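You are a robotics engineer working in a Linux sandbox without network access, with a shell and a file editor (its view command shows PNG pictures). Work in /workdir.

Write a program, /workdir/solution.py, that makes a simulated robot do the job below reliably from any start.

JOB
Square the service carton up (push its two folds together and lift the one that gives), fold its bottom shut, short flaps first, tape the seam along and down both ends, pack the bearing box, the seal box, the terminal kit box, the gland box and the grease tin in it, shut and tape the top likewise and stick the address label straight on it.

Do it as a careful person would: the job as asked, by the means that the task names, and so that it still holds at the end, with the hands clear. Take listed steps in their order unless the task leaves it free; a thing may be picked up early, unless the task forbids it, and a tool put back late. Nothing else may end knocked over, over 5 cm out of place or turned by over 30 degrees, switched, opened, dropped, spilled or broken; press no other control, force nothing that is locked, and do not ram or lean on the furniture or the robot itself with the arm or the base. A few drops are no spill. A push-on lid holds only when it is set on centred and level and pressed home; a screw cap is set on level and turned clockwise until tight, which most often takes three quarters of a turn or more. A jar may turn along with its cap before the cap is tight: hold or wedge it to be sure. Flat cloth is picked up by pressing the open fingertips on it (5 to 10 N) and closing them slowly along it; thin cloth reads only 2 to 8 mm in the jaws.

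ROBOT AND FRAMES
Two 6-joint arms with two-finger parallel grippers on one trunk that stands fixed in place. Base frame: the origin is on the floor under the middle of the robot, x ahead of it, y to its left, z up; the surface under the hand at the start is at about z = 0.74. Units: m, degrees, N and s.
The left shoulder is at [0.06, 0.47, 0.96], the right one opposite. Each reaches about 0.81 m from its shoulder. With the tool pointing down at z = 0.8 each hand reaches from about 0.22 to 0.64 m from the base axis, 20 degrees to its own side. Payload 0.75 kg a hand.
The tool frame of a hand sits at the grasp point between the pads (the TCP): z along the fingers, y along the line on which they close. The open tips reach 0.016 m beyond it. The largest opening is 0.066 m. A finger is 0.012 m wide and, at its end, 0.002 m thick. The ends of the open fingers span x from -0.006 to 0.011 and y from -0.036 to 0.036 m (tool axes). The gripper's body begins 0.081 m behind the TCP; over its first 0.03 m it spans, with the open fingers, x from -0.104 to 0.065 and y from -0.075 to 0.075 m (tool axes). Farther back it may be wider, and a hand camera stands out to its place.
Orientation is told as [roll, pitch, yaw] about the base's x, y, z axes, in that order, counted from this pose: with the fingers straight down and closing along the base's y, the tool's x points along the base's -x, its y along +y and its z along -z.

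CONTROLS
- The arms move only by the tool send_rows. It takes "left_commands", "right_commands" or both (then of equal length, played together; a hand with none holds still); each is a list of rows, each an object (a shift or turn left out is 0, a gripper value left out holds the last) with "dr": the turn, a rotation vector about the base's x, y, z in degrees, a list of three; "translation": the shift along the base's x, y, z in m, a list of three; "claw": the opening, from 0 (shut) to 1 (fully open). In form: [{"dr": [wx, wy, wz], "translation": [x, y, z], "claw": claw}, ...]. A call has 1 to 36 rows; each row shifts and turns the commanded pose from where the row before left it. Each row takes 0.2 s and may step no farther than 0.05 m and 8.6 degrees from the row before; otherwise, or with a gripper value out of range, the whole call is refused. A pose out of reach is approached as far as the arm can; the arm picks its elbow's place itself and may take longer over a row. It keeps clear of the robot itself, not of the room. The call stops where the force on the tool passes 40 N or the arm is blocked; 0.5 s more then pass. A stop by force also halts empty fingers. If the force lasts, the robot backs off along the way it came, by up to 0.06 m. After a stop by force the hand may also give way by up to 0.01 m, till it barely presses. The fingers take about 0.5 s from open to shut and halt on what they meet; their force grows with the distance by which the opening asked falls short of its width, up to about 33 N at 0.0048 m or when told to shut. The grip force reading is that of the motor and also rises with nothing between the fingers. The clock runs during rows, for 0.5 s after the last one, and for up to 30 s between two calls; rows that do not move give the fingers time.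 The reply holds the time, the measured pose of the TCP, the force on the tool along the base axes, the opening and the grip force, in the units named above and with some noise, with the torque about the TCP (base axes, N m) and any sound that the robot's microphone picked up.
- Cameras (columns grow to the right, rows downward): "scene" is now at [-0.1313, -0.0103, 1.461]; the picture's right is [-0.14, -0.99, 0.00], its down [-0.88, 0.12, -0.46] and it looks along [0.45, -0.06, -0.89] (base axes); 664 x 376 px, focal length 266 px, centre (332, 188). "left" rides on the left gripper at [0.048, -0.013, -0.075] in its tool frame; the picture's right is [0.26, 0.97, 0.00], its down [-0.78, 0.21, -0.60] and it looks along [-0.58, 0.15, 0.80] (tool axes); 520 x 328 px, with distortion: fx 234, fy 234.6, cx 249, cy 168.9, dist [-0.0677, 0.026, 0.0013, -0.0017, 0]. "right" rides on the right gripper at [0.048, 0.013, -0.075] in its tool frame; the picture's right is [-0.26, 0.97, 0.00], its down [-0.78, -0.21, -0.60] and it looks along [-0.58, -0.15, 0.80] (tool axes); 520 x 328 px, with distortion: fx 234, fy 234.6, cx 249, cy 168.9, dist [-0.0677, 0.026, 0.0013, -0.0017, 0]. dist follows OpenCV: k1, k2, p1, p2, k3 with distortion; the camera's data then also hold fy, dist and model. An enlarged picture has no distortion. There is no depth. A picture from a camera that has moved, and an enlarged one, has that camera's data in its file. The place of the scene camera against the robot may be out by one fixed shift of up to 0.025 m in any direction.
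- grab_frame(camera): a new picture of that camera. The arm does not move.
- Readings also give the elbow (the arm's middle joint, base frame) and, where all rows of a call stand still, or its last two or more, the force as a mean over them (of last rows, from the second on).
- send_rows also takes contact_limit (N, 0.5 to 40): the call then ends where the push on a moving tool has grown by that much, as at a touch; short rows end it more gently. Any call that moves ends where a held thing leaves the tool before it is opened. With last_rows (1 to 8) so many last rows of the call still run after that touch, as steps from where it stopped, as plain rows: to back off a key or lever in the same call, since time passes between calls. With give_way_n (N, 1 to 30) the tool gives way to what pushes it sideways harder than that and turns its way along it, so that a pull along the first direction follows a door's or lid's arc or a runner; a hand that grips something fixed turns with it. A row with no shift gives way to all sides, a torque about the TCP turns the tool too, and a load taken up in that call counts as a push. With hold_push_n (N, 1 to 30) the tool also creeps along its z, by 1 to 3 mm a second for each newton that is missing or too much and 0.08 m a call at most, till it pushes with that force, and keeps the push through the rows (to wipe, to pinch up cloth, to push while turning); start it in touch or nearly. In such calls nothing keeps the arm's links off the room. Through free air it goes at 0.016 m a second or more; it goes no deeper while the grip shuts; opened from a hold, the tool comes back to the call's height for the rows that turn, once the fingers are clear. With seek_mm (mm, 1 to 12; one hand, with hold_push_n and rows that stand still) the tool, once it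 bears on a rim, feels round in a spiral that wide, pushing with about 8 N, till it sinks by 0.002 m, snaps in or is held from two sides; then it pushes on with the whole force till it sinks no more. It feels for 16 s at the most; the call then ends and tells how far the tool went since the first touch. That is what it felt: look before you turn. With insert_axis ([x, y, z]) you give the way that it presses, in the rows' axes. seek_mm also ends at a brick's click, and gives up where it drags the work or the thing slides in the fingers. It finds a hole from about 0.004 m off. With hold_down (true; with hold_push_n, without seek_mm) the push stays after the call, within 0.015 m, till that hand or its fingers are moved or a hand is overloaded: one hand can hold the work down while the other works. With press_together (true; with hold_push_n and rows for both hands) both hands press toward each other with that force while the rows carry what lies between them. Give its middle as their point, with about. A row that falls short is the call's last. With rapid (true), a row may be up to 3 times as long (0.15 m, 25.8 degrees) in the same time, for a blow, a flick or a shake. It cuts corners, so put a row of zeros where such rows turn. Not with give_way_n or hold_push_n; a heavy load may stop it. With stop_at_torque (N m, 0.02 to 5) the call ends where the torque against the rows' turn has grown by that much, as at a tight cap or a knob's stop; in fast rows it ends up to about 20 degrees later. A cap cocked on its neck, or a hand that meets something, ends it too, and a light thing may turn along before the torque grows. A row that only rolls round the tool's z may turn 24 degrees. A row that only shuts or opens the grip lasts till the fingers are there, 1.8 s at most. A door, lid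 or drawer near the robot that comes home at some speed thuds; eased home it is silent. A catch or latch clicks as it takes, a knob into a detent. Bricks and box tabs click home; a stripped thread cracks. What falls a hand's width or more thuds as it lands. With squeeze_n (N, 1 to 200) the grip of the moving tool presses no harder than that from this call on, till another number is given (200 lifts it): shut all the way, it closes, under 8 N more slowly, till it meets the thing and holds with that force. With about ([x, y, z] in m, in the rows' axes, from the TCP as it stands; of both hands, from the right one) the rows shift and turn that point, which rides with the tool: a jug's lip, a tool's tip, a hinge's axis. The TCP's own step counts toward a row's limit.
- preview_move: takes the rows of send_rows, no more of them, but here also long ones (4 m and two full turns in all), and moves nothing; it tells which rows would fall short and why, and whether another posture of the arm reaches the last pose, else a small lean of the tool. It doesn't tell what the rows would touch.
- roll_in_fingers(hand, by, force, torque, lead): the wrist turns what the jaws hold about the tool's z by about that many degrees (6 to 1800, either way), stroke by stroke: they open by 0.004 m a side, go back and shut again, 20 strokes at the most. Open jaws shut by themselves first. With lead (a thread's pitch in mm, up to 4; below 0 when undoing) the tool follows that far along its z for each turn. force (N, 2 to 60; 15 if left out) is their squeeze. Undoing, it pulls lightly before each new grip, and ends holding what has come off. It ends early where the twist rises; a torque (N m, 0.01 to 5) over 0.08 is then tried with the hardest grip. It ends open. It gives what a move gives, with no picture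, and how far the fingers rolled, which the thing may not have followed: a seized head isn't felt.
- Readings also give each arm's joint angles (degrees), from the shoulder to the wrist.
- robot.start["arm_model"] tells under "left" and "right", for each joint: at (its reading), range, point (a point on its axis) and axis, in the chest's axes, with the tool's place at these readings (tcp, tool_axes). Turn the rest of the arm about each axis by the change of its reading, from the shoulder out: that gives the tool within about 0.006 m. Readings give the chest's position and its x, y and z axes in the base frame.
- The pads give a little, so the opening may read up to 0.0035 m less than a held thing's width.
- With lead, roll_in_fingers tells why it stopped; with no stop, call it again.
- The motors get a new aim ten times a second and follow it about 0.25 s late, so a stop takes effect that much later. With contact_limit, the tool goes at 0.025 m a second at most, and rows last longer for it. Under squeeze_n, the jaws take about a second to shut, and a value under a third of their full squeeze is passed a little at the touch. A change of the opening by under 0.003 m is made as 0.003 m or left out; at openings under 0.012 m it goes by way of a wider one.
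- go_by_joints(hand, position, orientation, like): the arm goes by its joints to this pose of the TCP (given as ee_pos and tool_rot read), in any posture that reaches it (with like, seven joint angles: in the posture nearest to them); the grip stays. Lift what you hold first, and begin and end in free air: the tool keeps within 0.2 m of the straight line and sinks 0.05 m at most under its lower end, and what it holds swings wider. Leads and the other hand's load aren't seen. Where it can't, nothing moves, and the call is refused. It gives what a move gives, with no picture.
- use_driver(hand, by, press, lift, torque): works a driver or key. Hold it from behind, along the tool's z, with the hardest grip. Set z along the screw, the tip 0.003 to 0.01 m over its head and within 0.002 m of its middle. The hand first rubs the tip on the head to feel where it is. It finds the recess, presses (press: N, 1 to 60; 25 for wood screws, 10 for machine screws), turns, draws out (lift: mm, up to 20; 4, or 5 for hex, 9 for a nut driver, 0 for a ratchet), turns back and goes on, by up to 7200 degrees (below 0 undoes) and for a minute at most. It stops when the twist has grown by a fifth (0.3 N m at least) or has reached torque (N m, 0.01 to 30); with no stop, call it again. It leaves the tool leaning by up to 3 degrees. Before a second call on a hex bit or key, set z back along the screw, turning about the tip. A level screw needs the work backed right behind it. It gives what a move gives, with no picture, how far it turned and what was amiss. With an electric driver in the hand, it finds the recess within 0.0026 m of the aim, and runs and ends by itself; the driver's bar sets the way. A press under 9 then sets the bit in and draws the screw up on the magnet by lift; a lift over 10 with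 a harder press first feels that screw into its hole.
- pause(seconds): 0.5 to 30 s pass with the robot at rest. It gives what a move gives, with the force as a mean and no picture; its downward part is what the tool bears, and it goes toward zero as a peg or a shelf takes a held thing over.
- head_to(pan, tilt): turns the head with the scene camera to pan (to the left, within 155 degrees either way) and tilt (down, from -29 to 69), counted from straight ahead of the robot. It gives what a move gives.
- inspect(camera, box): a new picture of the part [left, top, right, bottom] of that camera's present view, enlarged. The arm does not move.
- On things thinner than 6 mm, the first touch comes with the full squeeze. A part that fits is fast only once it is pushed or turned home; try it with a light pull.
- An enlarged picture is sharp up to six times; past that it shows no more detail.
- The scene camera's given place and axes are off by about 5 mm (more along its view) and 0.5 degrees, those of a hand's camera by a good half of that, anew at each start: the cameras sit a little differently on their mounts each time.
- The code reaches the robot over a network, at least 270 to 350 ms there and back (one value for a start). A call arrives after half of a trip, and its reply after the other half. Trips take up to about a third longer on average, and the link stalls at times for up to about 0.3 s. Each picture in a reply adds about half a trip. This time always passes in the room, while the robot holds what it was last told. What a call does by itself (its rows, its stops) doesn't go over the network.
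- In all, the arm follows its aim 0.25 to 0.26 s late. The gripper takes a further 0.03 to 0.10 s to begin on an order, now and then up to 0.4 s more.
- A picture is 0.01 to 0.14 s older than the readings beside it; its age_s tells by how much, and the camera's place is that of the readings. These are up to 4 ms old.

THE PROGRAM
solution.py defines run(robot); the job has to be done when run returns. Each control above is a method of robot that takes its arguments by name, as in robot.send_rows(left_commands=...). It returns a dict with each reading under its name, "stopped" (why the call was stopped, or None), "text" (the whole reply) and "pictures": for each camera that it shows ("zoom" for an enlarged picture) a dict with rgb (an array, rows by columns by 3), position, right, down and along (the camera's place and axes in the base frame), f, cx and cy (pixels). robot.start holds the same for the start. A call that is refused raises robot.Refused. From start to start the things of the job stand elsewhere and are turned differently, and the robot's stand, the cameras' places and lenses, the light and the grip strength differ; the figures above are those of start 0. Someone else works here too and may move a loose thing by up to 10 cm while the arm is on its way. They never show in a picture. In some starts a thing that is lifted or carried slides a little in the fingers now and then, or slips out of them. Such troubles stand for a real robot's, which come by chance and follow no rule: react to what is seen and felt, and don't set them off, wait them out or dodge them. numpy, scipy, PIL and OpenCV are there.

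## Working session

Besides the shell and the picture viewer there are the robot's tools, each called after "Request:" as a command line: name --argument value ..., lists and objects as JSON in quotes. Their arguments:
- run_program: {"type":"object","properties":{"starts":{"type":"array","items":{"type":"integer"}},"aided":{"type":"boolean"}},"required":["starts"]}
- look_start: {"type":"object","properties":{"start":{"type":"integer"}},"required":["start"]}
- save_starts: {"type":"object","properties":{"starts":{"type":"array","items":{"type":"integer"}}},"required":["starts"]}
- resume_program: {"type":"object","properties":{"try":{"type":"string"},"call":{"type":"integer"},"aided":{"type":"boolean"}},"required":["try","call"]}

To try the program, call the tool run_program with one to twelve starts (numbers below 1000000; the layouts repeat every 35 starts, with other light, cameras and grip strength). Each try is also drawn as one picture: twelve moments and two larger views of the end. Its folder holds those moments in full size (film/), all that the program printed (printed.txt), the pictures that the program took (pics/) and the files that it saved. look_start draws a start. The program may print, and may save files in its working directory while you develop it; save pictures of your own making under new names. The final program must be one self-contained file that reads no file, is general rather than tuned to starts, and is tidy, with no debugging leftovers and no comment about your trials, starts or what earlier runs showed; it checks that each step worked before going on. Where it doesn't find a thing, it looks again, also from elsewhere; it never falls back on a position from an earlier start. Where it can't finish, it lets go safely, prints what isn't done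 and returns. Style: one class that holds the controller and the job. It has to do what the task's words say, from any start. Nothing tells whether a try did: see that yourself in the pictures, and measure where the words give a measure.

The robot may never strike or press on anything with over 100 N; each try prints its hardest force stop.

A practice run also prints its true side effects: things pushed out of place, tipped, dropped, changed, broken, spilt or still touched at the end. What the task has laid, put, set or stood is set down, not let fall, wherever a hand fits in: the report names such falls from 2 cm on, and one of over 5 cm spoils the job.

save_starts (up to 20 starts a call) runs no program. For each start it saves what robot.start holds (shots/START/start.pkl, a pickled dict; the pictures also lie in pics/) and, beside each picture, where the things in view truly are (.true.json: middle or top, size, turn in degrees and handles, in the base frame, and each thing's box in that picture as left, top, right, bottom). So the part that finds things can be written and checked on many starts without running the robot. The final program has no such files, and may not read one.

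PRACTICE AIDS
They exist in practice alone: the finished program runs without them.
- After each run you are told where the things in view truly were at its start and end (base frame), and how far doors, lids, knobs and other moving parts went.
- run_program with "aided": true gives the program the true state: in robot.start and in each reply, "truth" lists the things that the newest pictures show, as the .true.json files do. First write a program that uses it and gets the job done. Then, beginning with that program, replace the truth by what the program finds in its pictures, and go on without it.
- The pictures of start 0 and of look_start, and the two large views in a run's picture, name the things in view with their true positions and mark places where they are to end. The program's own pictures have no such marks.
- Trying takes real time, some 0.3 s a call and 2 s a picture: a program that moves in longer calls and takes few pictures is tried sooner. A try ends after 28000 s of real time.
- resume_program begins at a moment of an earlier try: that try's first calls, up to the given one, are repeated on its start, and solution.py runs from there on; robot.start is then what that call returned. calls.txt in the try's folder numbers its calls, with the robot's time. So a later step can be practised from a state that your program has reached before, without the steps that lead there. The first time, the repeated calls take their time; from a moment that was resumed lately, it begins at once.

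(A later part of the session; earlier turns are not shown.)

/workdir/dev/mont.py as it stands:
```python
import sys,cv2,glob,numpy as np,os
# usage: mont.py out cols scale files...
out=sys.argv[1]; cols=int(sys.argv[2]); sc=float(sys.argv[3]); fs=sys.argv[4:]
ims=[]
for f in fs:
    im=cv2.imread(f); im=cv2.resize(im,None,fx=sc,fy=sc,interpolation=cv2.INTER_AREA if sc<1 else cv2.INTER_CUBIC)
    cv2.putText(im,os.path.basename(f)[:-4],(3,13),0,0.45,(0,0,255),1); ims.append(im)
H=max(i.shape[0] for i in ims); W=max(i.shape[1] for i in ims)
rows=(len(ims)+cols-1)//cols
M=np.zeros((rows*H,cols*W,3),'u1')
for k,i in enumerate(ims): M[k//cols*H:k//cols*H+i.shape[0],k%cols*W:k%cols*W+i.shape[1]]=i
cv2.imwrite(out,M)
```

Request:
run_program --starts '[0,1,2,3,4,5,7,10,14,22]' --aided true

```text
start 0: the program ran to its end; ended at 129 s after 50 calls; force stops 1, the hardest at 40 N; side effects: sp grease is still touched; picture: runs/094_start0/film.png
truly, at the start (base frame, m): bearing box middle [0.347, 0.21, 0.757], turned 73.0 degrees; service carton inside top [0.339, 0.016, 0.828], turned -87.0 degrees; seal box middle [0.31, 0.312, 0.752], turned -159.0 degrees; terminal kit box middle [0.528, 0.229, 0.758], turned 2.0 degrees; gland box middle [0.412, 0.328, 0.756], turned 60.0 degrees; grease tin middle [0.404, -0.306, 0.758], turned -88.0 degrees; address label middle [0.528, 0.359, 0.815], turned -75.0 degrees; service carton front bottom flap middle [0.289, 0.013, 0.742], turned to 0.0 degrees (shut 90.0, open 0.0); service carton left bottom flap middle [0.291, 0.049, 0.749], turned to 0.0 degrees (shut 90.0, open 0.0); service carton back bottom flap middle [0.298, -0.156, 0.752], turned to 0.0 degrees (shut 90.0, open 0.0); service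 carton left wall middle [0.381, 0.053, 0.749], turned to 2.0 degrees (shut 90.0, open 0.0); service carton back wall middle [0.392, -0.151, 0.752], turned to 178.0 degrees (shut 90.0, open 0.0); label feeder middle [0.554, 0.365, 0.777], turned -75.0 degrees; service carton front top flap middle [0.477, 0.023, 0.742], turned to 0.0 degrees (shut 90.0, open 0.0); service carton left top flap middle [0.471, 0.058, 0.749], turned to 0.0 degrees (shut 90.0, open 0.0); service carton back top flap middle [0.485, -0.147, 0.752], turned to 0.0 degrees (shut 90.0, open 0.0)
truly, at the end (base frame, m): service carton middle [0.383, 0.018, 0.742], turned -87.0 degrees; bearing box middle [0.347, 0.21, 0.757], turned 73.0 degrees; service carton inside top [0.339, 0.016, 0.828], turned -87.0 degrees; seal box middle [0.31, 0.312, 0.752], turned -159.0 degrees; terminal kit box middle [0.528, 0.229, 0.758], turned 2.0 degrees; gland box middle [0.412, 0.328, 0.756], turned 60.0 degrees; grease tin middle [0.406, -0.303, 0.761], turned -89.0 degrees; address label middle [0.528, 0.359, 0.815], turned -75.0 degrees; service carton right wall middle [0.394, -0.187, 0.745], turned to 2.0 degrees (shut 90.0, open 0.0); service carton left wall middle [0.381, 0.053, 0.749], turned to 2.0 degrees (shut 90.0, open 0.0); service carton back wall middle [0.392, -0.151, 0.752], turned to 178.0 degrees (shut 90.0, open 0.0); service carton right top flap middle [0.483, -0.182, 0.745], turned to -0.0 degrees (shut 90.0, open 0.0); service carton right bottom flap middle [0.304, -0.191, 0.745], turned to -0.0 degrees (shut 90.0, open 0.0); service carton left bottom flap middle [0.291, 0.049, 0.749], turned to 0.0 degrees (shut 90.0, open 0.0); service carton left top flap middle [0.471,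 0.058, 0.749], turned to 0.0 degrees (shut 90.0, open 0.0); service carton back top flap middle [0.485, -0.147, 0.752], turned to 0.0 degrees (shut 90.0, open 0.0)
truly, parts that move: service carton front bottom flap turns from 90 (shut) to 0 (open) degrees: 0 at the start, 0 to 0 on the way, 0 at the end; service carton left bottom flap turns from 90 (shut) to 0 (open) degrees: 0 at the start, 0 to 0 on the way, 0 at the end; service carton back bottom flap turns from 90 (shut) to 0 (open) degrees: 0 at the start, 0 to 0 on the way, 0 at the end; service carton left wall turns from 90 (shut) to 0 (open) degrees: 2 at the start, 2 to 2 on the way, 2 at the end; service carton back wall turns from 90 (shut) to 0 (open) degrees: 178 at the start, 178 to 178 on the way, 178 at the end; service carton front top flap turns from 90 (shut) to 0 (open) degrees: 0 at the start, 0 to 0 on the way, 0 at the end; service carton left top flap turns from 90 (shut) to 0 (open) degrees: 0 at the start, 0 to 0 on the way, 0 at the end; service carton back top flap turns from 90 (shut) to 0 (open) degrees: 0 at the start, 0 to 0 on the way, 0 at the end
TROUBLE square the carton up a move was cut short (stopped in row 2 (right hand): the force on the tool passed its limit at 40 N (the readings are from after the stop); the commanded pose is now the measured one)

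start 1: the program ran to its end; ended at 390 s after 238 calls; force stops 0; side effects: none; picture: runs/094_start1/film.png
truly, at the start (base frame, m): service carton middle [0.436, -0.015, 0.742], turned -88.0 degrees; bearing box middle [0.27, 0.386, 0.757], turned 71.0 degrees; service carton inside top [0.391, -0.016, 0.828], turned -88.0 degrees; seal box middle [0.282, 0.242, 0.752], turned 47.0 degrees; terminal kit box middle [0.392, 0.251, 0.758], turned 99.0 degrees; gland box middle [0.41, 0.327, 0.756], turned -100.0 degrees; grease tin middle [0.256, -0.391, 0.758], turned -98.0 degrees; address label middle [0.508, 0.214, 0.815], turned -101.0 degrees; service carton back bottom flap middle [0.348, -0.188, 0.752], turned to 0.0 degrees (shut 90.0, open 0.0); service carton front bottom flap middle [0.342, -0.018, 0.742], turned to 0.0 degrees (shut 90.0, open 0.0); service carton left bottom flap middle [0.345, 0.017, 0.749], turned to 0.0 degrees (shut 90.0, open 0.0); service carton back wall middle [0.442, -0.185, 0.752], turned to 178.0 degrees (shut 90.0, open 0.0); service carton left wall middle [0.435, 0.02, 0.749], turned to 2.0 degrees (shut 90.0, open 0.0); service carton back top flap middle [0.535, -0.182, 0.752], turned to 0.0 degrees (shut 90.0, open 0.0); service carton front top flap middle [0.53, -0.012, 0.742], turned to 0.0 degrees (shut 90.0, open 0.0); service carton left top flap middle [0.525, 0.023, 0.749], turned to 0.0 degrees (shut 90.0, open 0.0)
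truly, at the end (base frame, m): service carton middle [0.428, -0.051, 0.742], turned -82.0 degrees; bearing box middle [0.27, 0.386, 0.757], turned 71.0 degrees; service carton inside top [0.384, -0.057, 0.828], turned -82.0 degrees; seal box middle [0.282, 0.242, 0.752], turned 47.0 degrees; terminal kit box middle [0.392, 0.251, 0.758], turned 99.0 degrees; gland box middle [0.41, 0.327, 0.756], turned -100.0 degrees; grease tin middle [0.256, -0.391, 0.758], turned -98.0 degrees; address label middle [0.508, 0.214, 0.815], turned -101.0 degrees; service carton back wall middle [0.452, -0.219, 0.752], turned to 178.0 degrees (shut 90.0, open 0.0); service carton right bottom flap middle [0.368, -0.266, 0.745], turned to -0.0 degrees (shut 90.0, open 0.0); red tape gun middle [0.476, -0.41, 0.769], turned 22.0 degrees; service carton left bottom flap middle [0.334, -0.029, 0.748], turned to 0.3 degrees (shut 90.0, open 0.0); service carton left wall middle [0.423, -0.016, 0.749], turned to 2.0 degrees (shut 90.0, open 0.0); service carton back bottom flap middle [0.359, -0.232, 0.752], turned to 0.0 degrees (shut 90.0, open 0.0); service carton front bottom flap middle [0.335, -0.064, 0.742], turned to 0.0 degrees (shut 90.0, open 0.0); service carton back top flap middle [0.545, -0.206, 0.752], turned to 0.0 degrees (shut 90.0, open 0.0)
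truly, parts that move: service carton back bottom flap turns from 90 (shut) to 0 (open) degrees: 0 at the start, 0 to 0 on the way, 0 at the end; service carton front bottom flap turns from 90 (shut) to 0 (open) degrees: 0 at the start, 0 to 0 on the way, 0 at the end; service carton left bottom flap turns from 90 (shut) to 0 (open) degrees: 0 at the start, 0 to 0.3 on the way, 0.3 at the end; service carton back wall turns from 90 (shut) to 0 (open) degrees: 178 at the start, 178 to 178 on the way, 178 at the end; service carton left wall turns from 90 (shut) to 0 (open) degrees: 2 at the start, 2 to 2 on the way, 2 at the end; service carton back top flap turns from 90 (shut) to 0 (open) degrees: 0 at the start, 0 to 0 on the way, 0 at the end; service carton front top flap turns from 90 (shut) to 0 (open) degrees: 0 at the start, 0 to 0 on the way, 0 at the end; service carton left top flap turns from 90 (shut) to 0 (open) degrees: 0 at the start, 0 to 0 on the way, 0 at the end
TROUBLE square the carton up the carton does not open

start 2: the program ran to its end; ended at 713 s after 414 calls; force stops 0; side effects: sp carton back bottom is still touched; picture: runs/094_start2/film.png
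truly, at the start (base frame, m): bearing box middle [0.321, 0.499, 0.757], turned -175.0 degrees; service carton inside top [0.422, 0.106, 0.828], turned -104.0 degrees; seal box middle [0.508, 0.298, 0.752], turned 95.0 degrees; terminal kit box middle [0.341, 0.29, 0.758], turned -121.0 degrees; gland box middle [0.439, 0.484, 0.756], turned -119.0 degrees; grease tin middle [0.361, -0.211, 0.758], turned -87.0 degrees; address label middle [0.607, 0.398, 0.815], turned -107.0 degrees; service carton back bottom flap middle [0.332, -0.047, 0.752], turned to 0.0 degrees (shut 90.0, open 0.0); service carton back wall middle [0.423, -0.07, 0.752], turned to 178.0 degrees (shut 90.0, open 0.0); service carton front bottom flap middle [0.374, 0.118, 0.742], turned to 0.0 degrees (shut 90.0, open 0.0); service carton back top flap middle [0.514, -0.093, 0.752], turned to 0.0 degrees (shut 90.0, open 0.0); service carton left bottom flap middle [0.386, 0.151, 0.749], turned to 0.0 degrees (shut 90.0, open 0.0); service carton left wall middle [0.474, 0.129, 0.749], turned to 2.0 degrees (shut 90.0, open 0.0); service carton front top flap middle [0.556, 0.072, 0.742], turned to 0.0 degrees (shut 90.0, open 0.0); service carton left top flap middle [0.561, 0.107, 0.749], turned to 0.0 degrees (shut 90.0, open 0.0); label feeder middle [0.632, 0.39, 0.777], turned -107.0 degrees
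truly, at the end (base frame, m): service carton middle [0.297, -0.149, 0.838], turned -176.0 degrees; bearing box middle [0.321, 0.499, 0.757], turned -175.0 degrees; seal box middle [0.508, 0.298, 0.752], turned 95.0 degrees; terminal kit box middle [0.337, 0.293, 0.758], turned -122.0 degrees; gland box middle [0.439, 0.484, 0.756], turned -119.0 degrees; grease tin middle [0.288, -0.277, 0.758], turned -88.0 degrees; address label middle [0.607, 0.398, 0.815], turned -107.0 degrees; service carton front top flap middle [0.337, -0.146, 0.922], turned to 0.3 degrees (shut 90.0, open 0.0); service carton right top flap middle [0.218, -0.067, 0.973], turned to -0.1 degrees (shut 90.0, open 0.0); service carton back top flap middle [0.321, 0.026, 0.925], turned to 0.9 degrees (shut 90.0, open 0.0); service carton right wall middle [0.179, -0.069, 0.891], turned to 88.1 degrees (shut 90.0, open 0.0); service carton left top flap middle [0.437, -0.053, 0.867], turned to 0.1 degrees (shut 90.0, open 0.0); service carton back wall middle [0.281, 0.024, 0.84], turned to 91.9 degrees (shut 90.0, open 0.0); service carton right bottom flap middle [0.198, -0.067, 0.83], turned to 89.8 degrees (shut 90.0, open 0.0); red tape gun middle [0.469, -0.316, 0.769], turned -3.0 degrees; service carton left wall middle [0.398, -0.055, 0.786], turned to 88.1 degrees (shut 90.0, open 0.0)
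truly, parts that move: service carton back bottom flap turns from 90 (shut) to 0 (open) degrees: 0 at the start, 0 to 90.3 on the way, 90 at the end; service carton back wall turns from 90 (shut) to 0 (open) degrees: 178 at the start, 45 to 178 on the way, 91.9 at the end; service carton front bottom flap turns from 90 (shut) to 0 (open) degrees: 0 at the start, 0 to 90.4 on the way, 90.1 at the end; service carton back top flap turns from 90 (shut) to 0 (open) degrees: 0 at the start, -0.6 to 3.9 on the way, 0.9 at the end; service carton left bottom flap turns from 90 (shut) to 0 (open) degrees: 0 at the start, -39.5 to 151.5 on the way, 89.8 at the end; service carton left wall turns from 90 (shut) to 0 (open) degrees: 2 at the start, 2 to 135 on the way, 88.1 at the end; service carton front top flap turns from 90 (shut) to 0 (open) degrees: 0 at the start, 0 to 1.8 on the way, 0.3 at the end; service carton left top flap turns from 90 (shut) to 0 (open) degrees: 0 at the start, 0 to 0.1 on the way, 0.1 at the end
TROUBLE turn the carton over the carton is not seen as it should be

start 3: the program ran to its end; ended at 727 s after 405 calls; force stops 1, the hardest at 40 N; side effects: sp carton is still touched; sp label feed is still touched; picture: runs/094_start3/film.png
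truly, at the start (base frame, m): service carton middle [0.383, -0.044, 0.742], turned -78.0 degrees; bearing box middle [0.301, 0.198, 0.757], turned -79.0 degrees; service carton inside top [0.34, -0.054, 0.828], turned -78.0 degrees; seal box middle [0.471, 0.362, 0.752], turned 91.0 degrees; terminal kit box middle [0.399, 0.159, 0.758], turned 70.0 degrees; gland box middle [0.325, 0.336, 0.756], turned -97.0 degrees; grease tin middle [0.258, -0.345, 0.758], turned -90.0 degrees; address label middle [0.568, 0.11, 0.815], turned -59.0 degrees; service carton front bottom flap middle [0.292, -0.064, 0.742], turned to 0.0 degrees (shut 90.0, open 0.0); service carton left bottom flap middle [0.288, -0.029, 0.749], turned to 0.0 degrees (shut 90.0, open 0.0); service carton left wall middle [0.376, -0.01, 0.749], turned to 2.0 degrees (shut 90.0, open 0.0); service carton back bottom flap middle [0.328, -0.23, 0.752], turned to 0.0 degrees (shut 90.0, open 0.0); service carton back wall middle [0.42, -0.21, 0.752], turned to 178.0 degrees (shut 90.0, open 0.0); service carton front top flap middle [0.475, -0.024, 0.742], turned to 0.0 degrees (shut 90.0, open 0.0); service carton left top flap middle [0.463, 0.009, 0.749], turned to 0.0 degrees (shut 90.0, open 0.0); service carton back top flap middle [0.511, -0.19, 0.752], turned to 0.0 degrees (shut 90.0, open 0.0)
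truly, at the end (base frame, m): service carton middle [0.321, -0.136, 0.792], turned 179.0 degrees; bearing box middle [0.301, 0.198, 0.757], turned -79.0 degrees; service carton inside top [0.322, -0.049, 0.748], turned 179.0 degrees; seal box middle [0.471, 0.362, 0.752], turned 91.0 degrees; terminal kit box middle [0.399, 0.159, 0.758], turned 70.0 degrees; gland box middle [0.325, 0.336, 0.756], turned -97.0 degrees; grease tin middle [0.258, -0.345, 0.758], turned -90.0 degrees; address label middle [0.568, 0.11, 0.815], turned -59.0 degrees; service carton back wall middle [0.317, 0.038, 0.792], turned to 92.1 degrees (shut 90.0, open 0.0); service carton back top flap middle [0.317, 0.037, 0.886], turned to 0.7 degrees (shut 90.0, open 0.0); service carton front top flap middle [0.321, -0.135, 0.886], turned to 0.7 degrees (shut 90.0, open 0.0); service carton front bottom flap middle [0.321, -0.093, 0.742], turned to 90.0 degrees (shut 90.0, open 0.0); service carton back bottom flap middle [0.317, -0.006, 0.742], turned to 90.0 degrees (shut 90.0, open 0.0); service carton left wall middle [0.441, -0.051, 0.792], turned to 87.9 degrees (shut 90.0, open 0.0); service carton left bottom flap middle [0.398, -0.052, 0.745], turned to 89.8 degrees (shut 90.0, open 0.0); service carton left top flap middle [0.441, -0.051, 0.882], turned to 0.2 degrees (shut 90.0, open 0.0)
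truly, parts that move: service carton front bottom flap turns from 90 (shut) to 0 (open) degrees: 0 at the start, -0.3 to 90.3 on the way, 90 at the end; service carton left bottom flap turns from 90 (shut) to 0 (open) degrees: 0 at the start, -40.3 to 150.6 on the way, 89.8 at the end; service carton left wall turns from 90 (shut) to 0 (open) degrees: 2 at the start, 2 to 135 on the way, 87.9 at the end; service carton back bottom flap turns from 90 (shut) to 0 (open) degrees: 0 at the start, 0 to 90.3 on the way, 90 at the end; service carton back wall turns from 90 (shut) to 0 (open) degrees: 178 at the start, 45 to 178 on the way, 92.1 at the end; service carton front top flap turns from 90 (shut) to 0 (open) degrees: 0 at the start, 0 to 2.1 on the way, 0.7 at the end; service carton left top flap turns from 90 (shut) to 0 (open) degrees: 0 at the start, 0 to 0.2 on the way, 0.2 at the end; service carton back top flap turns from 90 (shut) to 0 (open) degrees: 0 at the start, -0.8 to 3.4 on the way, 0.7 at the end
TROUBLE turn the carton over a move was cut short (stopped in row 5 (left hand): the force on the tool passed its limit at 40 N (the readings are from after the stop); the commanded pose is now the measured one)

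start 4: the program ran to its end; ended at 748 s after 407 calls; force stops 1, the hardest at 40 N; side effects: sp carton is still touched; sp carton back top is still touched; sp label is still touched; picture: runs/094_start4/film.png
truly, at the start (base frame, m): service carton middle [0.403, 0.017, 0.742], turned -98.0 degrees; bearing box middle [0.237, 0.078, 0.757], turned 92.0 degrees; service carton inside top [0.359, 0.024, 0.828], turned -98.0 degrees; seal box middle [0.306, 0.234, 0.752], turned 57.0 degrees; terminal kit box middle [0.421, 0.223, 0.758], turned 55.0 degrees; gland box middle [0.389, 0.332, 0.756], turned -64.0 degrees; grease tin middle [0.282, -0.336, 0.758], turned -59.0 degrees; address label middle [0.566, 0.184, 0.815], turned -82.0 degrees; parcel tape roll middle [0.44, 0.465, 0.764], turned -90.0 degrees; label feeder middle [0.592, 0.188, 0.777], turned -82.0 degrees; service carton back bottom flap middle [0.286, -0.138, 0.752], turned to 0.0 degrees (shut 90.0, open 0.0); service carton left bottom flap middle [0.319, 0.065, 0.749], turned to 0.0 degrees (shut 90.0, open 0.0); service carton front bottom flap middle [0.31, 0.03, 0.742], turned to 0.0 degrees (shut 90.0, open 0.0); service carton left wall middle [0.408, 0.052, 0.749], turned to 2.0 degrees (shut 90.0, open 0.0); service carton back wall middle [0.379, -0.151, 0.752], turned to 178.0 degrees (shut 90.0, open 0.0); service carton left top flap middle [0.497, 0.039, 0.749], turned to 0.0 degrees (shut 90.0, open 0.0)
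truly, at the end (base frame, m): service carton middle [0.392, -0.139, 0.792], turned 178.0 degrees; bearing box middle [0.237, 0.078, 0.757], turned 92.0 degrees; seal box middle [0.306, 0.234, 0.752], turned 57.0 degrees; terminal kit box middle [0.421, 0.223, 0.758], turned 55.0 degrees; gland box middle [0.389, 0.332, 0.756], turned -64.0 degrees; grease tin middle [0.282, -0.336, 0.758], turned -59.0 degrees; address label middle [0.566, 0.184, 0.816], turned -82.0 degrees; service carton back top flap middle [0.393, 0.032, 0.888], turned to 1.0 degrees (shut 90.0, open 0.0); service carton back wall middle [0.393, 0.034, 0.795], turned to 92.1 degrees (shut 90.0, open 0.0); service carton front top flap middle [0.392, -0.14, 0.886], turned to 1.0 degrees (shut 90.0, open 0.0); service carton front bottom flap middle [0.394, -0.096, 0.742], turned to 89.9 degrees (shut 90.0, open 0.0); service carton back bottom flap middle [0.391, -0.008, 0.743], turned to 89.9 degrees (shut 90.0, open 0.0); service carton left bottom flap middle [0.471, -0.057, 0.746], turned to 89.7 degrees (shut 90.0, open 0.0); service carton right top flap middle [0.271, -0.049, 0.883], turned to 0.0 degrees (shut 90.0, open 0.0); service carton right wall middle [0.271, -0.048, 0.793], turned to 87.9 degrees (shut 90.0, open 0.0); service carton left wall middle [0.514, -0.057, 0.793], turned to 87.9 degrees (shut 90.0, open 0.0)
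truly, parts that move: service carton back bottom flap turns from 90 (shut) to 0 (open) degrees: 0 at the start, 0 to 90.4 on the way, 89.9 at the end; service carton left bottom flap turns from 90 (shut) to 0 (open) degrees: 0 at the start, -40.4 to 151.7 on the way, 89.7 at the end; service carton front bottom flap turns from 90 (shut) to 0 (open) degrees: 0 at the start, -0.2 to 90.3 on the way, 89.9 at the end; service carton left wall turns from 90 (shut) to 0 (open) degrees: 2 at the start, 2 to 135 on the way, 87.9 at the end; service carton back wall turns from 90 (shut) to 0 (open) degrees: 178 at the start, 45 to 178 on the way, 92.1 at the end; service carton left top flap turns from 90 (shut) to 0 (open) degrees: 0 at the start, -0.8 to 2.8 on the way, 0.9 at the end; service carton back top flap turns from 90 (shut) to 0 (open) degrees: 0 at the start, -3.4 to 2.8 on the way, 1 at the end; service carton front top flap turns from 90 (shut) to 0 (open) degrees: 0 at the start, 0 to 2.8 on the way, 1 at the end
TROUBLE turn the carton over a move was cut short (stopped in row 3 (left hand): the force on the tool passed its limit at 40 N (the readings are from after the stop); the commanded pose is now the measured one)

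start 5: the program ran to its end; ended at 853 s after 457 calls; force stops 0; side effects: sp carton front top is still touched; sp bearings was dropped, not set down; bearing box was let fall 5 cm into its place; picture: runs/094_start5/film.png
truly, at the start (base frame, m): service carton middle [0.438, -0.051, 0.742], turned -90.0 degrees; bearing box middle [0.411, 0.154, 0.757], turned 45.0 degrees; service carton inside top [0.393, -0.051, 0.828], turned -90.0 degrees; seal box middle [0.429, 0.295, 0.752], turned 166.0 degrees; terminal kit box middle [0.554, 0.199, 0.758], turned -22.0 degrees; gland box middle [0.598, 0.343, 0.756], turned 84.0 degrees; grease tin middle [0.47, -0.403, 0.758], turned -115.0 degrees; address label middle [0.664, 0.208, 0.815], turned -82.0 degrees; parcel tape roll middle [0.54, 0.465, 0.764], turned -90.0 degrees; service carton left bottom flap middle [0.348, -0.016, 0.749], turned to 0.0 degrees (shut 90.0, open 0.0); service carton front bottom flap middle [0.344, -0.051, 0.742], turned to 0.0 degrees (shut 90.0, open 0.0); label feeder middle [0.69, 0.211, 0.777], turned -82.0 degrees; service carton left wall middle [0.438, -0.016, 0.749], turned to 2.0 degrees (shut 90.0, open 0.0); service carton back bottom flap middle [0.344, -0.221, 0.752], turned to 0.0 degrees (shut 90.0, open 0.0); service carton left top flap middle [0.528, -0.016, 0.749], turned to 0.0 degrees (shut 90.0, open 0.0); service carton back wall middle [0.438, -0.221, 0.752], turned to 178.0 degrees (shut 90.0, open 0.0)
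truly, at the end (base frame, m): service carton middle [0.395, -0.107, 0.793], turned -155.0 degrees; bearing box middle [0.417, 0.17, 0.757], turned 35.0 degrees; service carton inside top [0.358, -0.029, 0.748], turned -155.0 degrees; seal box middle [0.429, 0.295, 0.752], turned 166.0 degrees; terminal kit box middle [0.554, 0.199, 0.758], turned -22.0 degrees; gland box middle [0.598, 0.343, 0.756], turned 84.0 degrees; grease tin middle [0.462, -0.404, 0.758], turned -110.0 degrees; address label middle [0.664, 0.208, 0.815], turned -82.0 degrees; service carton front top flap middle [0.407, -0.134, 0.875], turned to -42.5 degrees (shut 90.0, open 0.0); service carton left top flap middle [0.466, 0.021, 0.883], turned to -0.4 degrees (shut 90.0, open 0.0); service carton back top flap middle [0.316, 0.047, 0.887], turned to 0.7 degrees (shut 90.0, open 0.0); service carton front bottom flap middle [0.376, -0.068, 0.742], turned to 89.8 degrees (shut 90.0, open 0.0); service carton left wall middle [0.466, 0.021, 0.793], turned to 87.7 degrees (shut 90.0, open 0.0); service carton back wall middle [0.316, 0.047, 0.793], turned to 92.3 degrees (shut 90.0, open 0.0); service carton right top flap middle [0.245, -0.081, 0.883], turned to 0.5 degrees (shut 90.0, open 0.0); service carton left bottom flap middle [0.427, 0.002, 0.746], turned to 89.7 degrees (shut 90.0, open 0.0)
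truly, parts that move: service carton left bottom flap turns from 90 (shut) to 0 (open) degrees: 0 at the start, -40.5 to 151.7 on the way, 89.7 at the end; service carton front bottom flap turns from 90 (shut) to 0 (open) degrees: 0 at the start, -0.1 to 90.3 on the way, 89.8 at the end; service carton left wall turns from 90 (shut) to 0 (open) degrees: 2 at the start, 2 to 135 on the way, 87.7 at the end; service carton back bottom flap turns from 90 (shut) to 0 (open) degrees: 0 at the start, -0.8 to 90.3 on the way, 89.7 at the end; service carton left top flap turns from 90 (shut) to 0 (open) degrees: 0 at the start, -0.7 to 0.9 on the way, -0.4 at the end; service carton back wall turns from 90 (shut) to 0 (open) degrees: 178 at the start, 45 to 178 on the way, 92.3 at the end; service carton front top flap turns from 90 (shut) to 0 (open) degrees: 0 at the start, -73.1 to 2 on the way, -42.5 at the end; service carton back top flap turns from 90 (shut) to 0 (open) degrees: 0 at the start, -0.4 to 2.8 on the way, 0.7 at the end
TROUBLE pack the bearing box a move was cut short (stopped in row 4 (left hand): the held thing left the tool; the commanded pose is now the measured one)

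start 7: the program ran to its end; ended at 405 s after 240 calls; force stops 0; side effects: none; picture: runs/094_start7/film.png
truly, at the start (base frame, m): service carton middle [0.382, -0.019, 0.742], turned -77.0 degrees; bearing box middle [0.423, 0.303, 0.757], turned 73.0 degrees; service carton inside top [0.338, -0.029, 0.828], turned -77.0 degrees; seal box middle [0.326, 0.26, 0.752], turned 171.0 degrees; terminal kit box middle [0.567, 0.087, 0.758], turned 3.0 degrees; gland box middle [0.33, 0.166, 0.756], turned 176.0 degrees; grease tin middle [0.308, -0.379, 0.758], turned -93.0 degrees; address label middle [0.512, 0.317, 0.815], turned -92.0 degrees; service carton back bottom flap middle [0.329, -0.206, 0.752], turned to 0.0 degrees (shut 90.0, open 0.0); service carton back wall middle [0.42, -0.184, 0.752], turned to 178.0 degrees (shut 90.0, open 0.0); service carton front bottom flap middle [0.29, -0.04, 0.742], turned to 0.0 degrees (shut 90.0, open 0.0); service carton left bottom flap middle [0.286, -0.005, 0.749], turned to 0.0 degrees (shut 90.0, open 0.0); service carton left wall middle [0.374, 0.015, 0.749], turned to 2.0 degrees (shut 90.0, open 0.0); service carton back top flap middle [0.512, -0.163, 0.752], turned to 0.0 degrees (shut 90.0, open 0.0); service carton front top flap middle [0.473, 0.002, 0.742], turned to 0.0 degrees (shut 90.0, open 0.0); service carton left top flap middle [0.461, 0.036, 0.749], turned to 0.0 degrees (shut 90.0, open 0.0)
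truly, at the end (base frame, m): service carton middle [0.383, -0.03, 0.742], turned -76.0 degrees; bearing box middle [0.423, 0.303, 0.757], turned 73.0 degrees; service carton inside top [0.339, -0.04, 0.828], turned -76.0 degrees; seal box middle [0.326, 0.26, 0.752], turned 171.0 degrees; terminal kit box middle [0.567, 0.087, 0.758], turned 3.0 degrees; gland box middle [0.328, 0.176, 0.756], turned 178.0 degrees; grease tin middle [0.308, -0.379, 0.758], turned -93.0 degrees; address label middle [0.512, 0.317, 0.815], turned -92.0 degrees; red tape gun middle [0.477, -0.396, 0.769], turned 2.0 degrees; service carton back wall middle [0.424, -0.194, 0.752], turned to 178.0 degrees (shut 90.0, open 0.0); service carton left wall middle [0.374, 0.004, 0.749], turned to 2.0 degrees (shut 90.0, open 0.0); service carton right bottom flap middle [0.345, -0.25, 0.745], turned to -0.0 degrees (shut 90.0, open 0.0); service carton right top flap middle [0.52, -0.207, 0.745], turned to -0.0 degrees (shut 90.0, open 0.0); service carton left bottom flap middle [0.287, -0.017, 0.749], turned to 0.0 degrees (shut 90.0, open 0.0); service carton back bottom flap middle [0.333, -0.217, 0.752], turned to 0.0 degrees (shut 90.0, open 0.0); service carton back top flap middle [0.515, -0.172, 0.752], turned to 0.0 degrees (shut 90.0, open 0.0)
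truly, parts that move: service carton back bottom flap turns from 90 (shut) to 0 (open) degrees: 0 at the start, 0 to 0 on the way, 0 at the end; service carton back wall turns from 90 (shut) to 0 (open) degrees: 178 at the start, 178 to 178 on the way, 178 at the end; service carton front bottom flap turns from 90 (shut) to 0 (open) degrees: 0 at the start, 0 to 0 on the way, 0 at the end; service carton left bottom flap turns from 90 (shut) to 0 (open) degrees: 0 at the start, 0 to 0 on the way, 0 at the end; service carton left wall turns from 90 (shut) to 0 (open) degrees: 2 at the start, 2 to 2 on the way, 2 at the end; service carton back top flap turns from 90 (shut) to 0 (open) degrees: 0 at the start, 0 to 0 on the way, 0 at the end; service carton front top flap turns from 90 (shut) to 0 (open) degrees: 0 at the start, 0 to 0 on the way, 0 at the end; service carton left top flap turns from 90 (shut) to 0 (open) degrees: 0 at the start, 0 to 0 on the way, 0 at the end
TROUBLE square the carton up the carton does not open

start 10: the program ran to its end; ended at 216 s after 97 calls; force stops 0; side effects: sp carton right is still touched; sp carton back is still touched; sp carton left is still touched; picture: runs/094_start10/film.png
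truly, at the start (base frame, m): bearing box middle [0.328, 0.156, 0.757], turned -68.0 degrees; service carton inside top [0.407, -0.087, 0.828], turned -104.0 degrees; seal box middle [0.343, 0.243, 0.752], turned -69.0 degrees; terminal kit box middle [0.448, 0.191, 0.758], turned 81.0 degrees; gland box middle [0.634, 0.267, 0.756], turned 133.0 degrees; grease tin middle [0.3, -0.436, 0.758], turned -89.0 degrees; address label middle [0.576, 0.138, 0.815], turned -95.0 degrees; service carton back bottom flap middle [0.319, -0.24, 0.752], turned to 0.0 degrees (shut 90.0, open 0.0); service carton front bottom flap middle [0.359, -0.075, 0.742], turned to 0.0 degrees (shut 90.0, open 0.0); service carton left bottom flap middle [0.371, -0.042, 0.749], turned to 0.0 degrees (shut 90.0, open 0.0); service carton back wall middle [0.411, -0.262, 0.752], turned to 178.0 degrees (shut 90.0, open 0.0); service carton left wall middle [0.459, -0.063, 0.749], turned to 2.0 degrees (shut 90.0, open 0.0); service carton back top flap middle [0.502, -0.284, 0.752], turned to 0.0 degrees (shut 90.0, open 0.0); service carton front top flap middle [0.542, -0.119, 0.742], turned to 0.0 degrees (shut 90.0, open 0.0); service carton left top flap middle [0.546, -0.084, 0.749], turned to 0.0 degrees (shut 90.0, open 0.0); parcel tape roll middle [0.49, 0.415, 0.764], turned -90.0 degrees
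truly, at the end (base frame, m): service carton middle [0.436, -0.165, 0.746], turned -106.0 degrees; bearing box middle [0.328, 0.156, 0.757], turned -68.0 degrees; service carton inside top [0.392, -0.156, 0.833], turned -106.0 degrees; seal box middle [0.343, 0.243, 0.752], turned -69.0 degrees; terminal kit box middle [0.448, 0.191, 0.758], turned 81.0 degrees; gland box middle [0.634, 0.267, 0.756], turned 133.0 degrees; grease tin middle [0.3, -0.436, 0.758], turned -89.0 degrees; address label middle [0.576, 0.138, 0.815], turned -95.0 degrees; service carton left wall middle [0.463, -0.068, 0.836], turned to 77.7 degrees (shut 90.0, open 0.0); service carton right wall middle [0.397, -0.302, 0.826], turned to 77.7 degrees (shut 90.0, open 0.0); service carton back wall middle [0.424, -0.206, 0.915], turned to 102.3 degrees (shut 90.0, open 0.0); service carton left top flap middle [0.55, -0.093, 0.836], turned to 0.0 degrees (shut 90.0, open 0.0); service carton left bottom flap middle [0.377, -0.044, 0.836], turned to 0.0 degrees (shut 90.0, open 0.0); service carton right top flap middle [0.484, -0.327, 0.825], turned to -0.0 degrees (shut 90.0, open 0.0); service carton right bottom flap middle [0.31, -0.278, 0.825], turned to -0.0 degrees (shut 90.0, open 0.0); service carton back top flap middle [0.515, -0.231, 0.915], turned to 0.0 degrees (shut 90.0, open 0.0)
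truly, parts that move: service carton back bottom flap turns from 90 (shut) to 0 (open) degrees: 0 at the start, 0 to 0 on the way, 0 at the end; service carton front bottom flap turns from 90 (shut) to 0 (open) degrees: 0 at the start, 0 to 0 on the way, 0 at the end; service carton left bottom flap turns from 90 (shut) to 0 (open) degrees: 0 at the start, 0 to 0 on the way, 0 at the end; service carton back wall turns from 90 (shut) to 0 (open) degrees: 178 at the start, 102.3 to 178 on the way, 102.3 at the end; service carton left wall turns from 90 (shut) to 0 (open) degrees: 2 at the start, 2 to 77.7 on the way, 77.7 at the end; service carton back top flap turns from 90 (shut) to 0 (open) degrees: 0 at the start, 0 to 0 on the way, 0 at the end; service carton front top flap turns from 90 (shut) to 0 (open) degrees: 0 at the start, 0 to 0.1 on the way, 0.1 at the end; service carton left top flap turns from 90 (shut) to 0 (open) degrees: 0 at the start, 0 to 0 on the way, 0 at the end
TROUBLE square the carton up the left arm cannot reach [ 0.474 -0.046  0.761]

start 14: the program ran to its end; ended at 509 s after 260 calls; force stops 4, the hardest at 40 N; side effects: sp carton back bottom is still touched; sp carton front bottom is still touched; sp gun is still touched; sp gun does not stay where it was left; picture: runs/094_start14/film.png
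truly, at the start (base frame, m): service carton middle [0.49, -0.065, 0.742], turned -90.0 degrees; bearing box middle [0.413, 0.163, 0.757], turned 69.0 degrees; service carton inside top [0.445, -0.065, 0.828], turned -90.0 degrees; seal box middle [0.393, 0.3, 0.752], turned 41.0 degrees; terminal kit box middle [0.5, 0.28, 0.758], turned -106.0 degrees; gland box middle [0.605, 0.297, 0.756], turned -28.0 degrees; grease tin middle [0.37, -0.42, 0.758], turned -90.0 degrees; address label middle [0.64, 0.18, 0.815], turned -90.0 degrees; service carton back bottom flap middle [0.396, -0.235, 0.752], turned to 0.0 degrees (shut 90.0, open 0.0); service carton front bottom flap middle [0.396, -0.065, 0.742], turned to 0.0 degrees (shut 90.0, open 0.0); service carton back wall middle [0.49, -0.235, 0.752], turned to 178.0 degrees (shut 90.0, open 0.0); service carton left bottom flap middle [0.4, -0.03, 0.749], turned to 0.0 degrees (shut 90.0, open 0.0); service carton left wall middle [0.49, -0.03, 0.749], turned to 2.0 degrees (shut 90.0, open 0.0); service carton back top flap middle [0.584, -0.235, 0.752], turned to 0.0 degrees (shut 90.0, open 0.0); service carton front top flap middle [0.584, -0.065, 0.742], turned to 0.0 degrees (shut 90.0, open 0.0); service carton left top flap middle [0.58, -0.03, 0.749], turned to 0.0 degrees (shut 90.0, open 0.0)
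truly, at the end (base frame, m): service carton middle [0.404, -0.117, 0.876], turned -25.0 degrees; bearing box middle [0.413, 0.163, 0.757], turned 69.0 degrees; service carton inside top [0.44, -0.038, 0.921], turned -25.0 degrees; seal box middle [0.393, 0.3, 0.752], turned 41.0 degrees; terminal kit box middle [0.5, 0.28, 0.758], turned -106.0 degrees; gland box middle [0.605, 0.297, 0.756], turned -28.0 degrees; grease tin middle [0.37, -0.42, 0.758], turned -90.0 degrees; address label middle [0.64, 0.18, 0.815], turned -90.0 degrees; service carton left bottom flap middle [0.371, -0.007, 0.921], turned to 92.5 degrees (shut 90.0, open 0.0); service carton front bottom flap middle [0.422, -0.078, 0.933], turned to 82.4 degrees (shut 90.0, open 0.0); service carton back bottom flap middle [0.465, -0.001, 0.932], turned to 84.1 degrees (shut 90.0, open 0.0); red tape gun middle [0.672, -0.147, 0.954], turned 157.0 degrees; service carton left wall middle [0.333, 0.012, 0.876], turned to 87.7 degrees (shut 90.0, open 0.0); service carton right bottom flap middle [0.515, -0.071, 0.921], turned to 92.3 degrees (shut 90.0, open 0.0); service carton back wall middle [0.483, 0.038, 0.876], turned to 92.3 degrees (shut 90.0, open 0.0); service carton right wall middle [0.554, -0.091, 0.876], turned to 87.7 degrees (shut 90.0, open 0.0)
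truly, parts that move: service carton back bottom flap turns from 90 (shut) to 0 (open) degrees: 0 at the start, 0 to 90.3 on the way, 84.1 at the end; service carton front bottom flap turns from 90 (shut) to 0 (open) degrees: 0 at the start, -0.2 to 90.4 on the way, 82.4 at the end; service carton back wall turns from 90 (shut) to 0 (open) degrees: 178 at the start, 45 to 178 on the way, 92.3 at the end; service carton left bottom flap turns from 90 (shut) to 0 (open) degrees: 0 at the start, -40.3 to 151.7 on the way, 92.5 at the end; service carton left wall turns from 90 (shut) to 0 (open) degrees: 2 at the start, 2 to 135 on the way, 87.7 at the end; service carton back top flap turns from 90 (shut) to 0 (open) degrees: 0 at the start, -0.7 to 3.2 on the way, 1.9 at the end; service carton front top flap turns from 90 (shut) to 0 (open) degrees: 0 at the start, -0.3 to 1.2 on the way, -0.3 at the end; service carton left top flap turns from 90 (shut) to 0 (open) degrees: 0 at the start, 0 to 0 on the way, 0 at the end
TROUBLE tape the bottom a move was cut short (stopped in row 2 (right hand): the force on the tool passed its limit at 40 N (the readings are from after the stop); the commanded pose is now the measured one)

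start 22: the program ran to its end; ended at 1805 s after 950 calls; force stops 0; side effects: none; picture: runs/094_start22/film.png
truly, at the start (base frame, m): service carton middle [0.468, 0.151, 0.742], turned -101.0 degrees; bearing box middle [0.329, 0.31, 0.757], turned -56.0 degrees; service carton inside top [0.424, 0.16, 0.828], turned -101.0 degrees; seal box middle [0.328, 0.411, 0.752], turned 161.0 degrees; terminal kit box middle [0.432, 0.358, 0.758], turned -9.0 degrees; gland box middle [0.436, 0.493, 0.756], turned -68.0 degrees; grease tin middle [0.307, -0.217, 0.758], turned -65.0 degrees; address label middle [0.612, 0.404, 0.815], turned -78.0 degrees; service carton back bottom flap middle [0.344, 0.002, 0.752], turned to 0.0 degrees (shut 90.0, open 0.0); service carton front bottom flap middle [0.376, 0.169, 0.742], turned to 0.0 degrees (shut 90.0, open 0.0); service carton back wall middle [0.436, -0.016, 0.752], turned to 178.0 degrees (shut 90.0, open 0.0); service carton left bottom flap middle [0.386, 0.203, 0.749], turned to 0.0 degrees (shut 90.0, open 0.0); service carton left wall middle [0.475, 0.186, 0.749], turned to 2.0 degrees (shut 90.0, open 0.0); service carton back top flap middle [0.528, -0.033, 0.752], turned to 0.0 degrees (shut 90.0, open 0.0); parcel tape roll middle [0.49, 0.615, 0.764], turned -90.0 degrees; service carton front top flap middle [0.56, 0.134, 0.742], turned to 0.0 degrees (shut 90.0, open 0.0)
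truly, at the end (base frame, m): service carton middle [0.38, -0.122, 0.792], turned 155.0 degrees; address label middle [0.398, -0.084, 0.845], turned -115.0 degrees; service carton front top flap middle [0.398, -0.083, 0.843], turned to 90.2 degrees (shut 90.0, open 0.0); service carton right top flap middle [0.345, -0.011, 0.839], turned to 90.0 degrees (shut 90.0, open 0.0); service carton left top flap middle [0.489, -0.076, 0.839], turned to 90.0 degrees (shut 90.0, open 0.0); service carton back top flap middle [0.436, -0.004, 0.843], turned to 89.8 degrees (shut 90.0, open 0.0); red tape gun middle [0.512, -0.304, 0.769], turned 35.0 degrees; service carton right wall middle [0.306, 0.008, 0.792], turned to 90.8 degrees (shut 90.0, open 0.0); service carton left wall middle [0.528, -0.094, 0.792], turned to 90.8 degrees (shut 90.0, open 0.0); service carton back wall middle [0.454, 0.035, 0.792], turned to 89.2 degrees (shut 90.0, open 0.0); parcel tape roll middle [0.45, -0.515, 0.764], turned -90.0 degrees
truly, parts that move: service carton back bottom flap turns from 90 (shut) to 0 (open) degrees: 0 at the start, 0 to 90.4 on the way, 89.7 at the end; service carton front bottom flap turns from 90 (shut) to 0 (open) degrees: 0 at the start, -0.2 to 90.3 on the way, 89.9 at the end; service carton back wall turns from 90 (shut) to 0 (open) degrees: 178 at the start, 45 to 178 on the way, 89.2 at the end; service carton left bottom flap turns from 90 (shut) to 0 (open) degrees: 0 at the start, -40.5 to 151.5 on the way, 89.7 at the end; service carton left wall turns from 90 (shut) to 0 (open) degrees: 2 at the start, 2 to 135 on the way, 90.8 at the end; service carton back top flap turns from 90 (shut) to 0 (open) degrees: 0 at the start, -0.9 to 90.3 on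 the way, 89.8 at the end; service carton front top flap turns from 90 (shut) to 0 (open) degrees: 0 at the start, -73.4 to 90.3 on the way, 90.2 at the end; service carton left top flap turns from 90 (shut) to 0 (open) degrees: 0 at the start, 0 to 131.7 on the way, 90 at the end
```

```bash
cd /workdir
for s in 1 7; do grep -v 'angle 6\|angle 13\|angle 20' runs/094_start$s/dbg.txt | cut -c1-200 | head -14; done; for s in 2 3 4 5 10 14 22; do grep 'bench\|pushed\|angle 30' runs/094_start$s/dbg.txt | grep -v 'pushed \[[^]]*\] |' | cut -c1-140 | head -7; done
```

```text
[0] STEP 0 find the carton t 0
[4] flat [456m -4m -84] 532m
[47] calibrated [438m -11m -87.4] [690m 880m 870m 940m 820m 860m 830m 760m 820m 760m 960m 800m 830m 770m 960m 790m 750m 740m 910m] left:[-444m 25m 314m -68m 241m -2.1 0m -4m -3m 100m -96m 65m 2m 1m 1m
[47] STEP 1 square the carton up t 126.7
[57] bench [-133m -1m 1m] [295m -2m 16m]
[82] pushed [-135m -4m 1m] [247m -0m 27m] 314m | lag 21 32 -2; 18 -36 -3; | [433m -33m 742m -86 0] rw=2
[87] angle 30 22m [-18m -8m -2m] | lag 16 21 -0; 9 -18 2; | [430m -41m 742m -84 0] rw=2
[109] pushed [-128m -16m 1m] [246m 0m 27m] 302m | lag 21 33 -4; 19 -40 -4; | [430m -41m 742m -84 0] rw=2
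[114] angle 30 32m [-20m -9m -1m] | lag 11 14 -1; 10 -19 1; | [430m -46m 742m -83 0] rw=2
[140] pushed [-123m -26m 1m] [246m 0m 24m] 301m | lag 19 31 -3; 17 -39 -4; | [430m -46m 742m -83 0] rw=2
[145] angle 30 28m [-19m -8m -1m] | lag 14 16 -0; 9 -18 1; | [430m -48m 742m -83 0] rw=2
[171] pushed [-117m -37m 1m] [246m 1m 26m] 296m | lag 19 31 -4; 19 -39 -4; | [430m -48m 742m -83 0] rw=2
[176] angle 30 29m [-19m -9m -2m] | lag 13 16 -1; 10 -19 2; | [429m -50m 742m -82 0] rw=2
[200] pushed [-114m -47m 1m] [250m 1m 30m] 304m | lag 19 30 -3; 16 -35 -3; | [429m -50m 742m -82 0] rw=2
[0] STEP 0 find the carton t 0
[4] flat [404m -20m -78] 557m
[46] calibrated [383m -17m -76.8] [710m 940m 870m 710m 770m 840m 960m 910m 770m 870m 910m 820m 770m 820m 720m 850m 800m 810m 880m] left:[125m -95m 64m -238m -558m -2.4 -2m 1m 2m -152m 31m 30m -0m 1m -
[46] STEP 1 square the carton up t 121.9
[56] bench [-133m 0m 1m] [296m -2m 12m]
[78] pushed [-135m -1m 1m] [249m 2m 20m] 319m | lag 7 27 -5; 20 -36 -3; | [383m -30m 742m -76 0]
[83] angle 30 26m [-18m -7m -2m] | lag 4 12 -2; 11 -16 2; | [383m -30m 742m -76 0]
[109] pushed [-136m -3m 1m] [247m 0m 22m] 313m | lag 6 29 -8; 22 -38 -2; | [383m -30m 742m -76 0]
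[114] angle 30 30m [-20m -7m -2m] | lag 5 13 -2; 11 -17 2; | [383m -30m 742m -76 0]
[140] pushed [-140m -8m 1m] [248m 0m 19m] 321m | lag 7 26 -4; 21 -38 -2; | [383m -30m 742m -76 0]
[145] angle 30 25m [-21m -7m -2m] | lag 5 12 -3; 12 -18 2; | [383m -30m 742m -76 0]
[171] pushed [-143m -11m 1m] [247m -1m 20m] 322m | lag 8 28 -6; 21 -38 -2; | [383m -30m 742m -76 0]
[176] angle 30 28m [-19m -7m -2m] | lag 6 13 -3; 11 -16 2; | [383m -30m 742m -76 0]
[201] pushed [-146m -17m 1m] [247m -0m 23m] 326m | lag 8 26 -6; 22 -38 -2; | [383m -30m 742m -76 0]
[54] bench [-132m -2m 0m] [305m -0m 1m]
[78] pushed [-145m -1m 1m] [267m 0m 9m] 410m | lag 0 -4 -0; -7 -4 -2; | [465m 95m 742m -104 0] rw=2
[83] angle 30 -11m [-5m -3m 2m] | lag 1 -5 -0; 2 -5 -2; | [473m 120m 742m -105 0] rw=31
[55] bench [-134m 0m 1m] [302m -1m -1m]
[74] pushed [-136m 2m 1m] [276m -0m 8m] 411m | lag -6 1 -0; -0 2 -0; | [384m -33m 742m -79 0]
[79] angle 30 -11m [4m -2m -1m] | lag -7 1 -0; 0 4 1; | [384m -34m 742m -79 0]
[55] bench [-133m 0m 1m] [306m -1m 1m]
[74] pushed [-134m -1m 1m] [281m -1m 8m] 410m | lag -1 4 -0; -1 -1 -0; | [404m 24m 743m -98 0] rw=2
[79] angle 30 -11m [2m 1m -1m] | lag -1 4 -0; -1 2 0; | [405m 23m 742m -98 0] lt=1 rw=2
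[55] bench [-131m 0m 1m] [300m -1m 2m]
[72] pushed [-134m 3m 1m] [278m 1m 11m] 411m | lag -4 1 0; 1 -1 -0; | [439m -40m 742m -91 0]
[77] angle 30 -10m [1m -2m -2m] | lag -4 -0 -0; 2 1 2; | [439m -41m 742m -91 0]
[58] bench [-133m 2m 1m] [305m -2m 1m]
[81] pushed [-149m 11m 1m] [264m -0m 9m] 411m | lag -3 -0 0; -1 -1 -1; | [458m -72m 742m -104 0] rw=2
[86] angle 30 -11m [0m -1m -1m] | lag -5 -0 -0; 1 -0 1; | [459m -73m 742m -105 0] rw=2
[56] bench [-131m 2m 1m] [303m -2m 1m]
[73] pushed [-136m 7m 1m] [276m 1m 9m] 411m | lag -6 0 0; 4 -1 -1; | [493m -53m 742m -91 0] rw=2
[78] angle 30 -10m [2m -2m -2m] | lag -4 0 -0; 2 2 2; | [493m -54m 742m -91 0] rw=2
[55] bench [-134m -2m 1m] [306m -1m 0m]
[74] pushed [-137m -2m 1m] [275m 3m 8m] 409m | lag 0 0 -0; -7 -1 -2; | [475m 165m 743m -99 1] rw=2
[79] angle 30 -10m [0m 2m 2m] | lag 0 -0 -0; -2 1 -2; | [473m 164m 743m -100 1] rw=31
```

```bash
cd /workdir && for s in 1 7 0; do ls runs/094_start$s/pics | sort -V | sed -n '21,26p' | tr '\n' ' '; echo; done; python3 dev/mont.py dev/v.png 3 0.9 $(ls runs/094_start1/pics/*zoom* | sort -V | sed -n 2p) $(ls runs/094_start7/pics/*zoom* | sort -V | sed -n 2p) $(ls runs/094_start0/pics/*.png | sort -V | tail -1)  $(ls runs/094_start2/pics/*.png | sort -V | tail -1) $(ls runs/094_start3/pics/*.png | sort -V | tail -1) $(ls runs/094_start5/pics/*.png | sort -V | tail -1); tail -n 8 runs/094_start5/dbg.txt | cut -c1-220; tail -n 16 runs/094_start2/dbg.txt | cut -c1-180
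```

```text
024_left.json 024_left.png 027_left.json 027_left.png 029_left.json 029_left.png 
024_left.json 024_left.png 026_left.json 026_left.png 029_left.json 029_left.png 
022_left.json 022_left.png 025_left.json 025_left.png 027_left.json 027_left.png 
[441]   seen address label 935m [661m 204m 277.7] [664m 208m 815m -82 0]
[441]   roll [534m 464m 0] 786m [500m -665m 764m -90 0]
[441] room 10m [180 26 0 0 0]
[444] carton [352m -33m 25.1 5.2 968m -44.1 1.8] [609m 739m] | [358m -29m 748m -155 90] bb=90 fb=90 ft=-43 lb=90 rb=90 rw=88
[447] over bearing box [180 26 0 0 0] [411m 154m 45.1] 926m [411m 154m 757m 45 0]
[454] gripped 51m | lag 0 -0 1; -3 -0 1; | [358m -29m 748m -155 90] bb=90 fb=90 ft=-43 lb=90 rb=90 rw=88
[456] STOP stopped in row 4 (left hand): the held thing left the tool; the commanded pose is now the measured one []
[456] TROUBLE a move was cut short (stopped in row 4 (left hand): the held thing left the tool; the commanded pose is now the measured one) [1620 1383 1369 1312 476 501]
[362] carton [422m -44m -25.2 90 89.9 91.4 87.7] [604m 716m 763m] | [423m -47m 921m -25 90] bb=90 bt=2 fb=90 lb=92 rb=92 rw=88
[368] pinched [-1m 91m 122m] [2m -87m 127m] | lag 0 -2 1; -3 -1 -3; | [425m -45m 922m -25 91] bb=90 bt=1 fb=90 lb=92 rb=92 rw=88
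[370] lifted | lag -0 -2 3; 0 -2 -4; | [390m -51m 932m -1000m 92] bb=90 bt=1 fb=90 lb=92 rb=92 rw=88
[372] rolled | lag 0 -2 2; -1 -2 -4; | [391m -51m 932m 0 92] bb=90 bt=1 fb=90 lb=92 rb=92 rw=88
[375] down | lag -1 -1 -2; -2 -1 -4; | [392m -54m 922m 0 90] bb=90 bt=1 fb=90 lb=92 rb=92 rw=88
[382] pinched [-67m 61m 123m] [13m -99m 126m] | lag 2 -0 -0; -2 0 -3; | [393m -54m 922m 1 90] bb=90 fb=90 lb=92 rb=92 rw=88
[384] lifted | lag 3 1 -0; -0 0 -3; | [418m -55m 988m 0 90] bb=90 fb=90 lb=92 rb=92 rw=88
[386] rolled | lag 3 0 2; -3 0 -1; | [479m -55m 928m -117 91] bb=90 fb=90 lb=91 rb=91 rw=88
[389] down | lag 0 3 -7; -6 3 -3; | [482m -57m 868m 92 89] bb=90 fb=90 lb=91 rb=91 rw=88
[396] pinched [-64m 61m 124m] [16m -98m 127m] | lag -0 1 -0; -4 1 -3; | [482m -57m 868m 92 88] bb=90 fb=90 lb=91 rb=91 rw=88
[398] lifted | lag -1 1 1; -2 1 -3; | [440m -56m 839m 179 90] bb=90 fb=90 lb=90 rb=90 rw=88
[400] rolled | lag 4 2 4; -5 1 -1; | [304m -62m 881m 179 93] bb=90 fb=90 lb=90 rb=90 rw=88
[403] down | lag -8 4 -11; -18 2 -14; | [292m -63m 824m -180 92] bb=90 fb=90 lb=90 rb=90 rw=88
[408] carton [409m -49m 3.3 0 679m -1039m 731m] [54m 56m 380m] | [272m -64m 797m -176 90] bb=90 fb=90 lb=90 rb=90 rw=88
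[412] carton [374m -60m 21.5 538m 777m 848m -1220m] [14m 159m 182m] | [272m -64m 797m -176 90] bb=90 fb=90 lb=90 rb=90 rw=88
[413] TROUBLE the carton is not seen as it should be [1620 1199 809 806]
```

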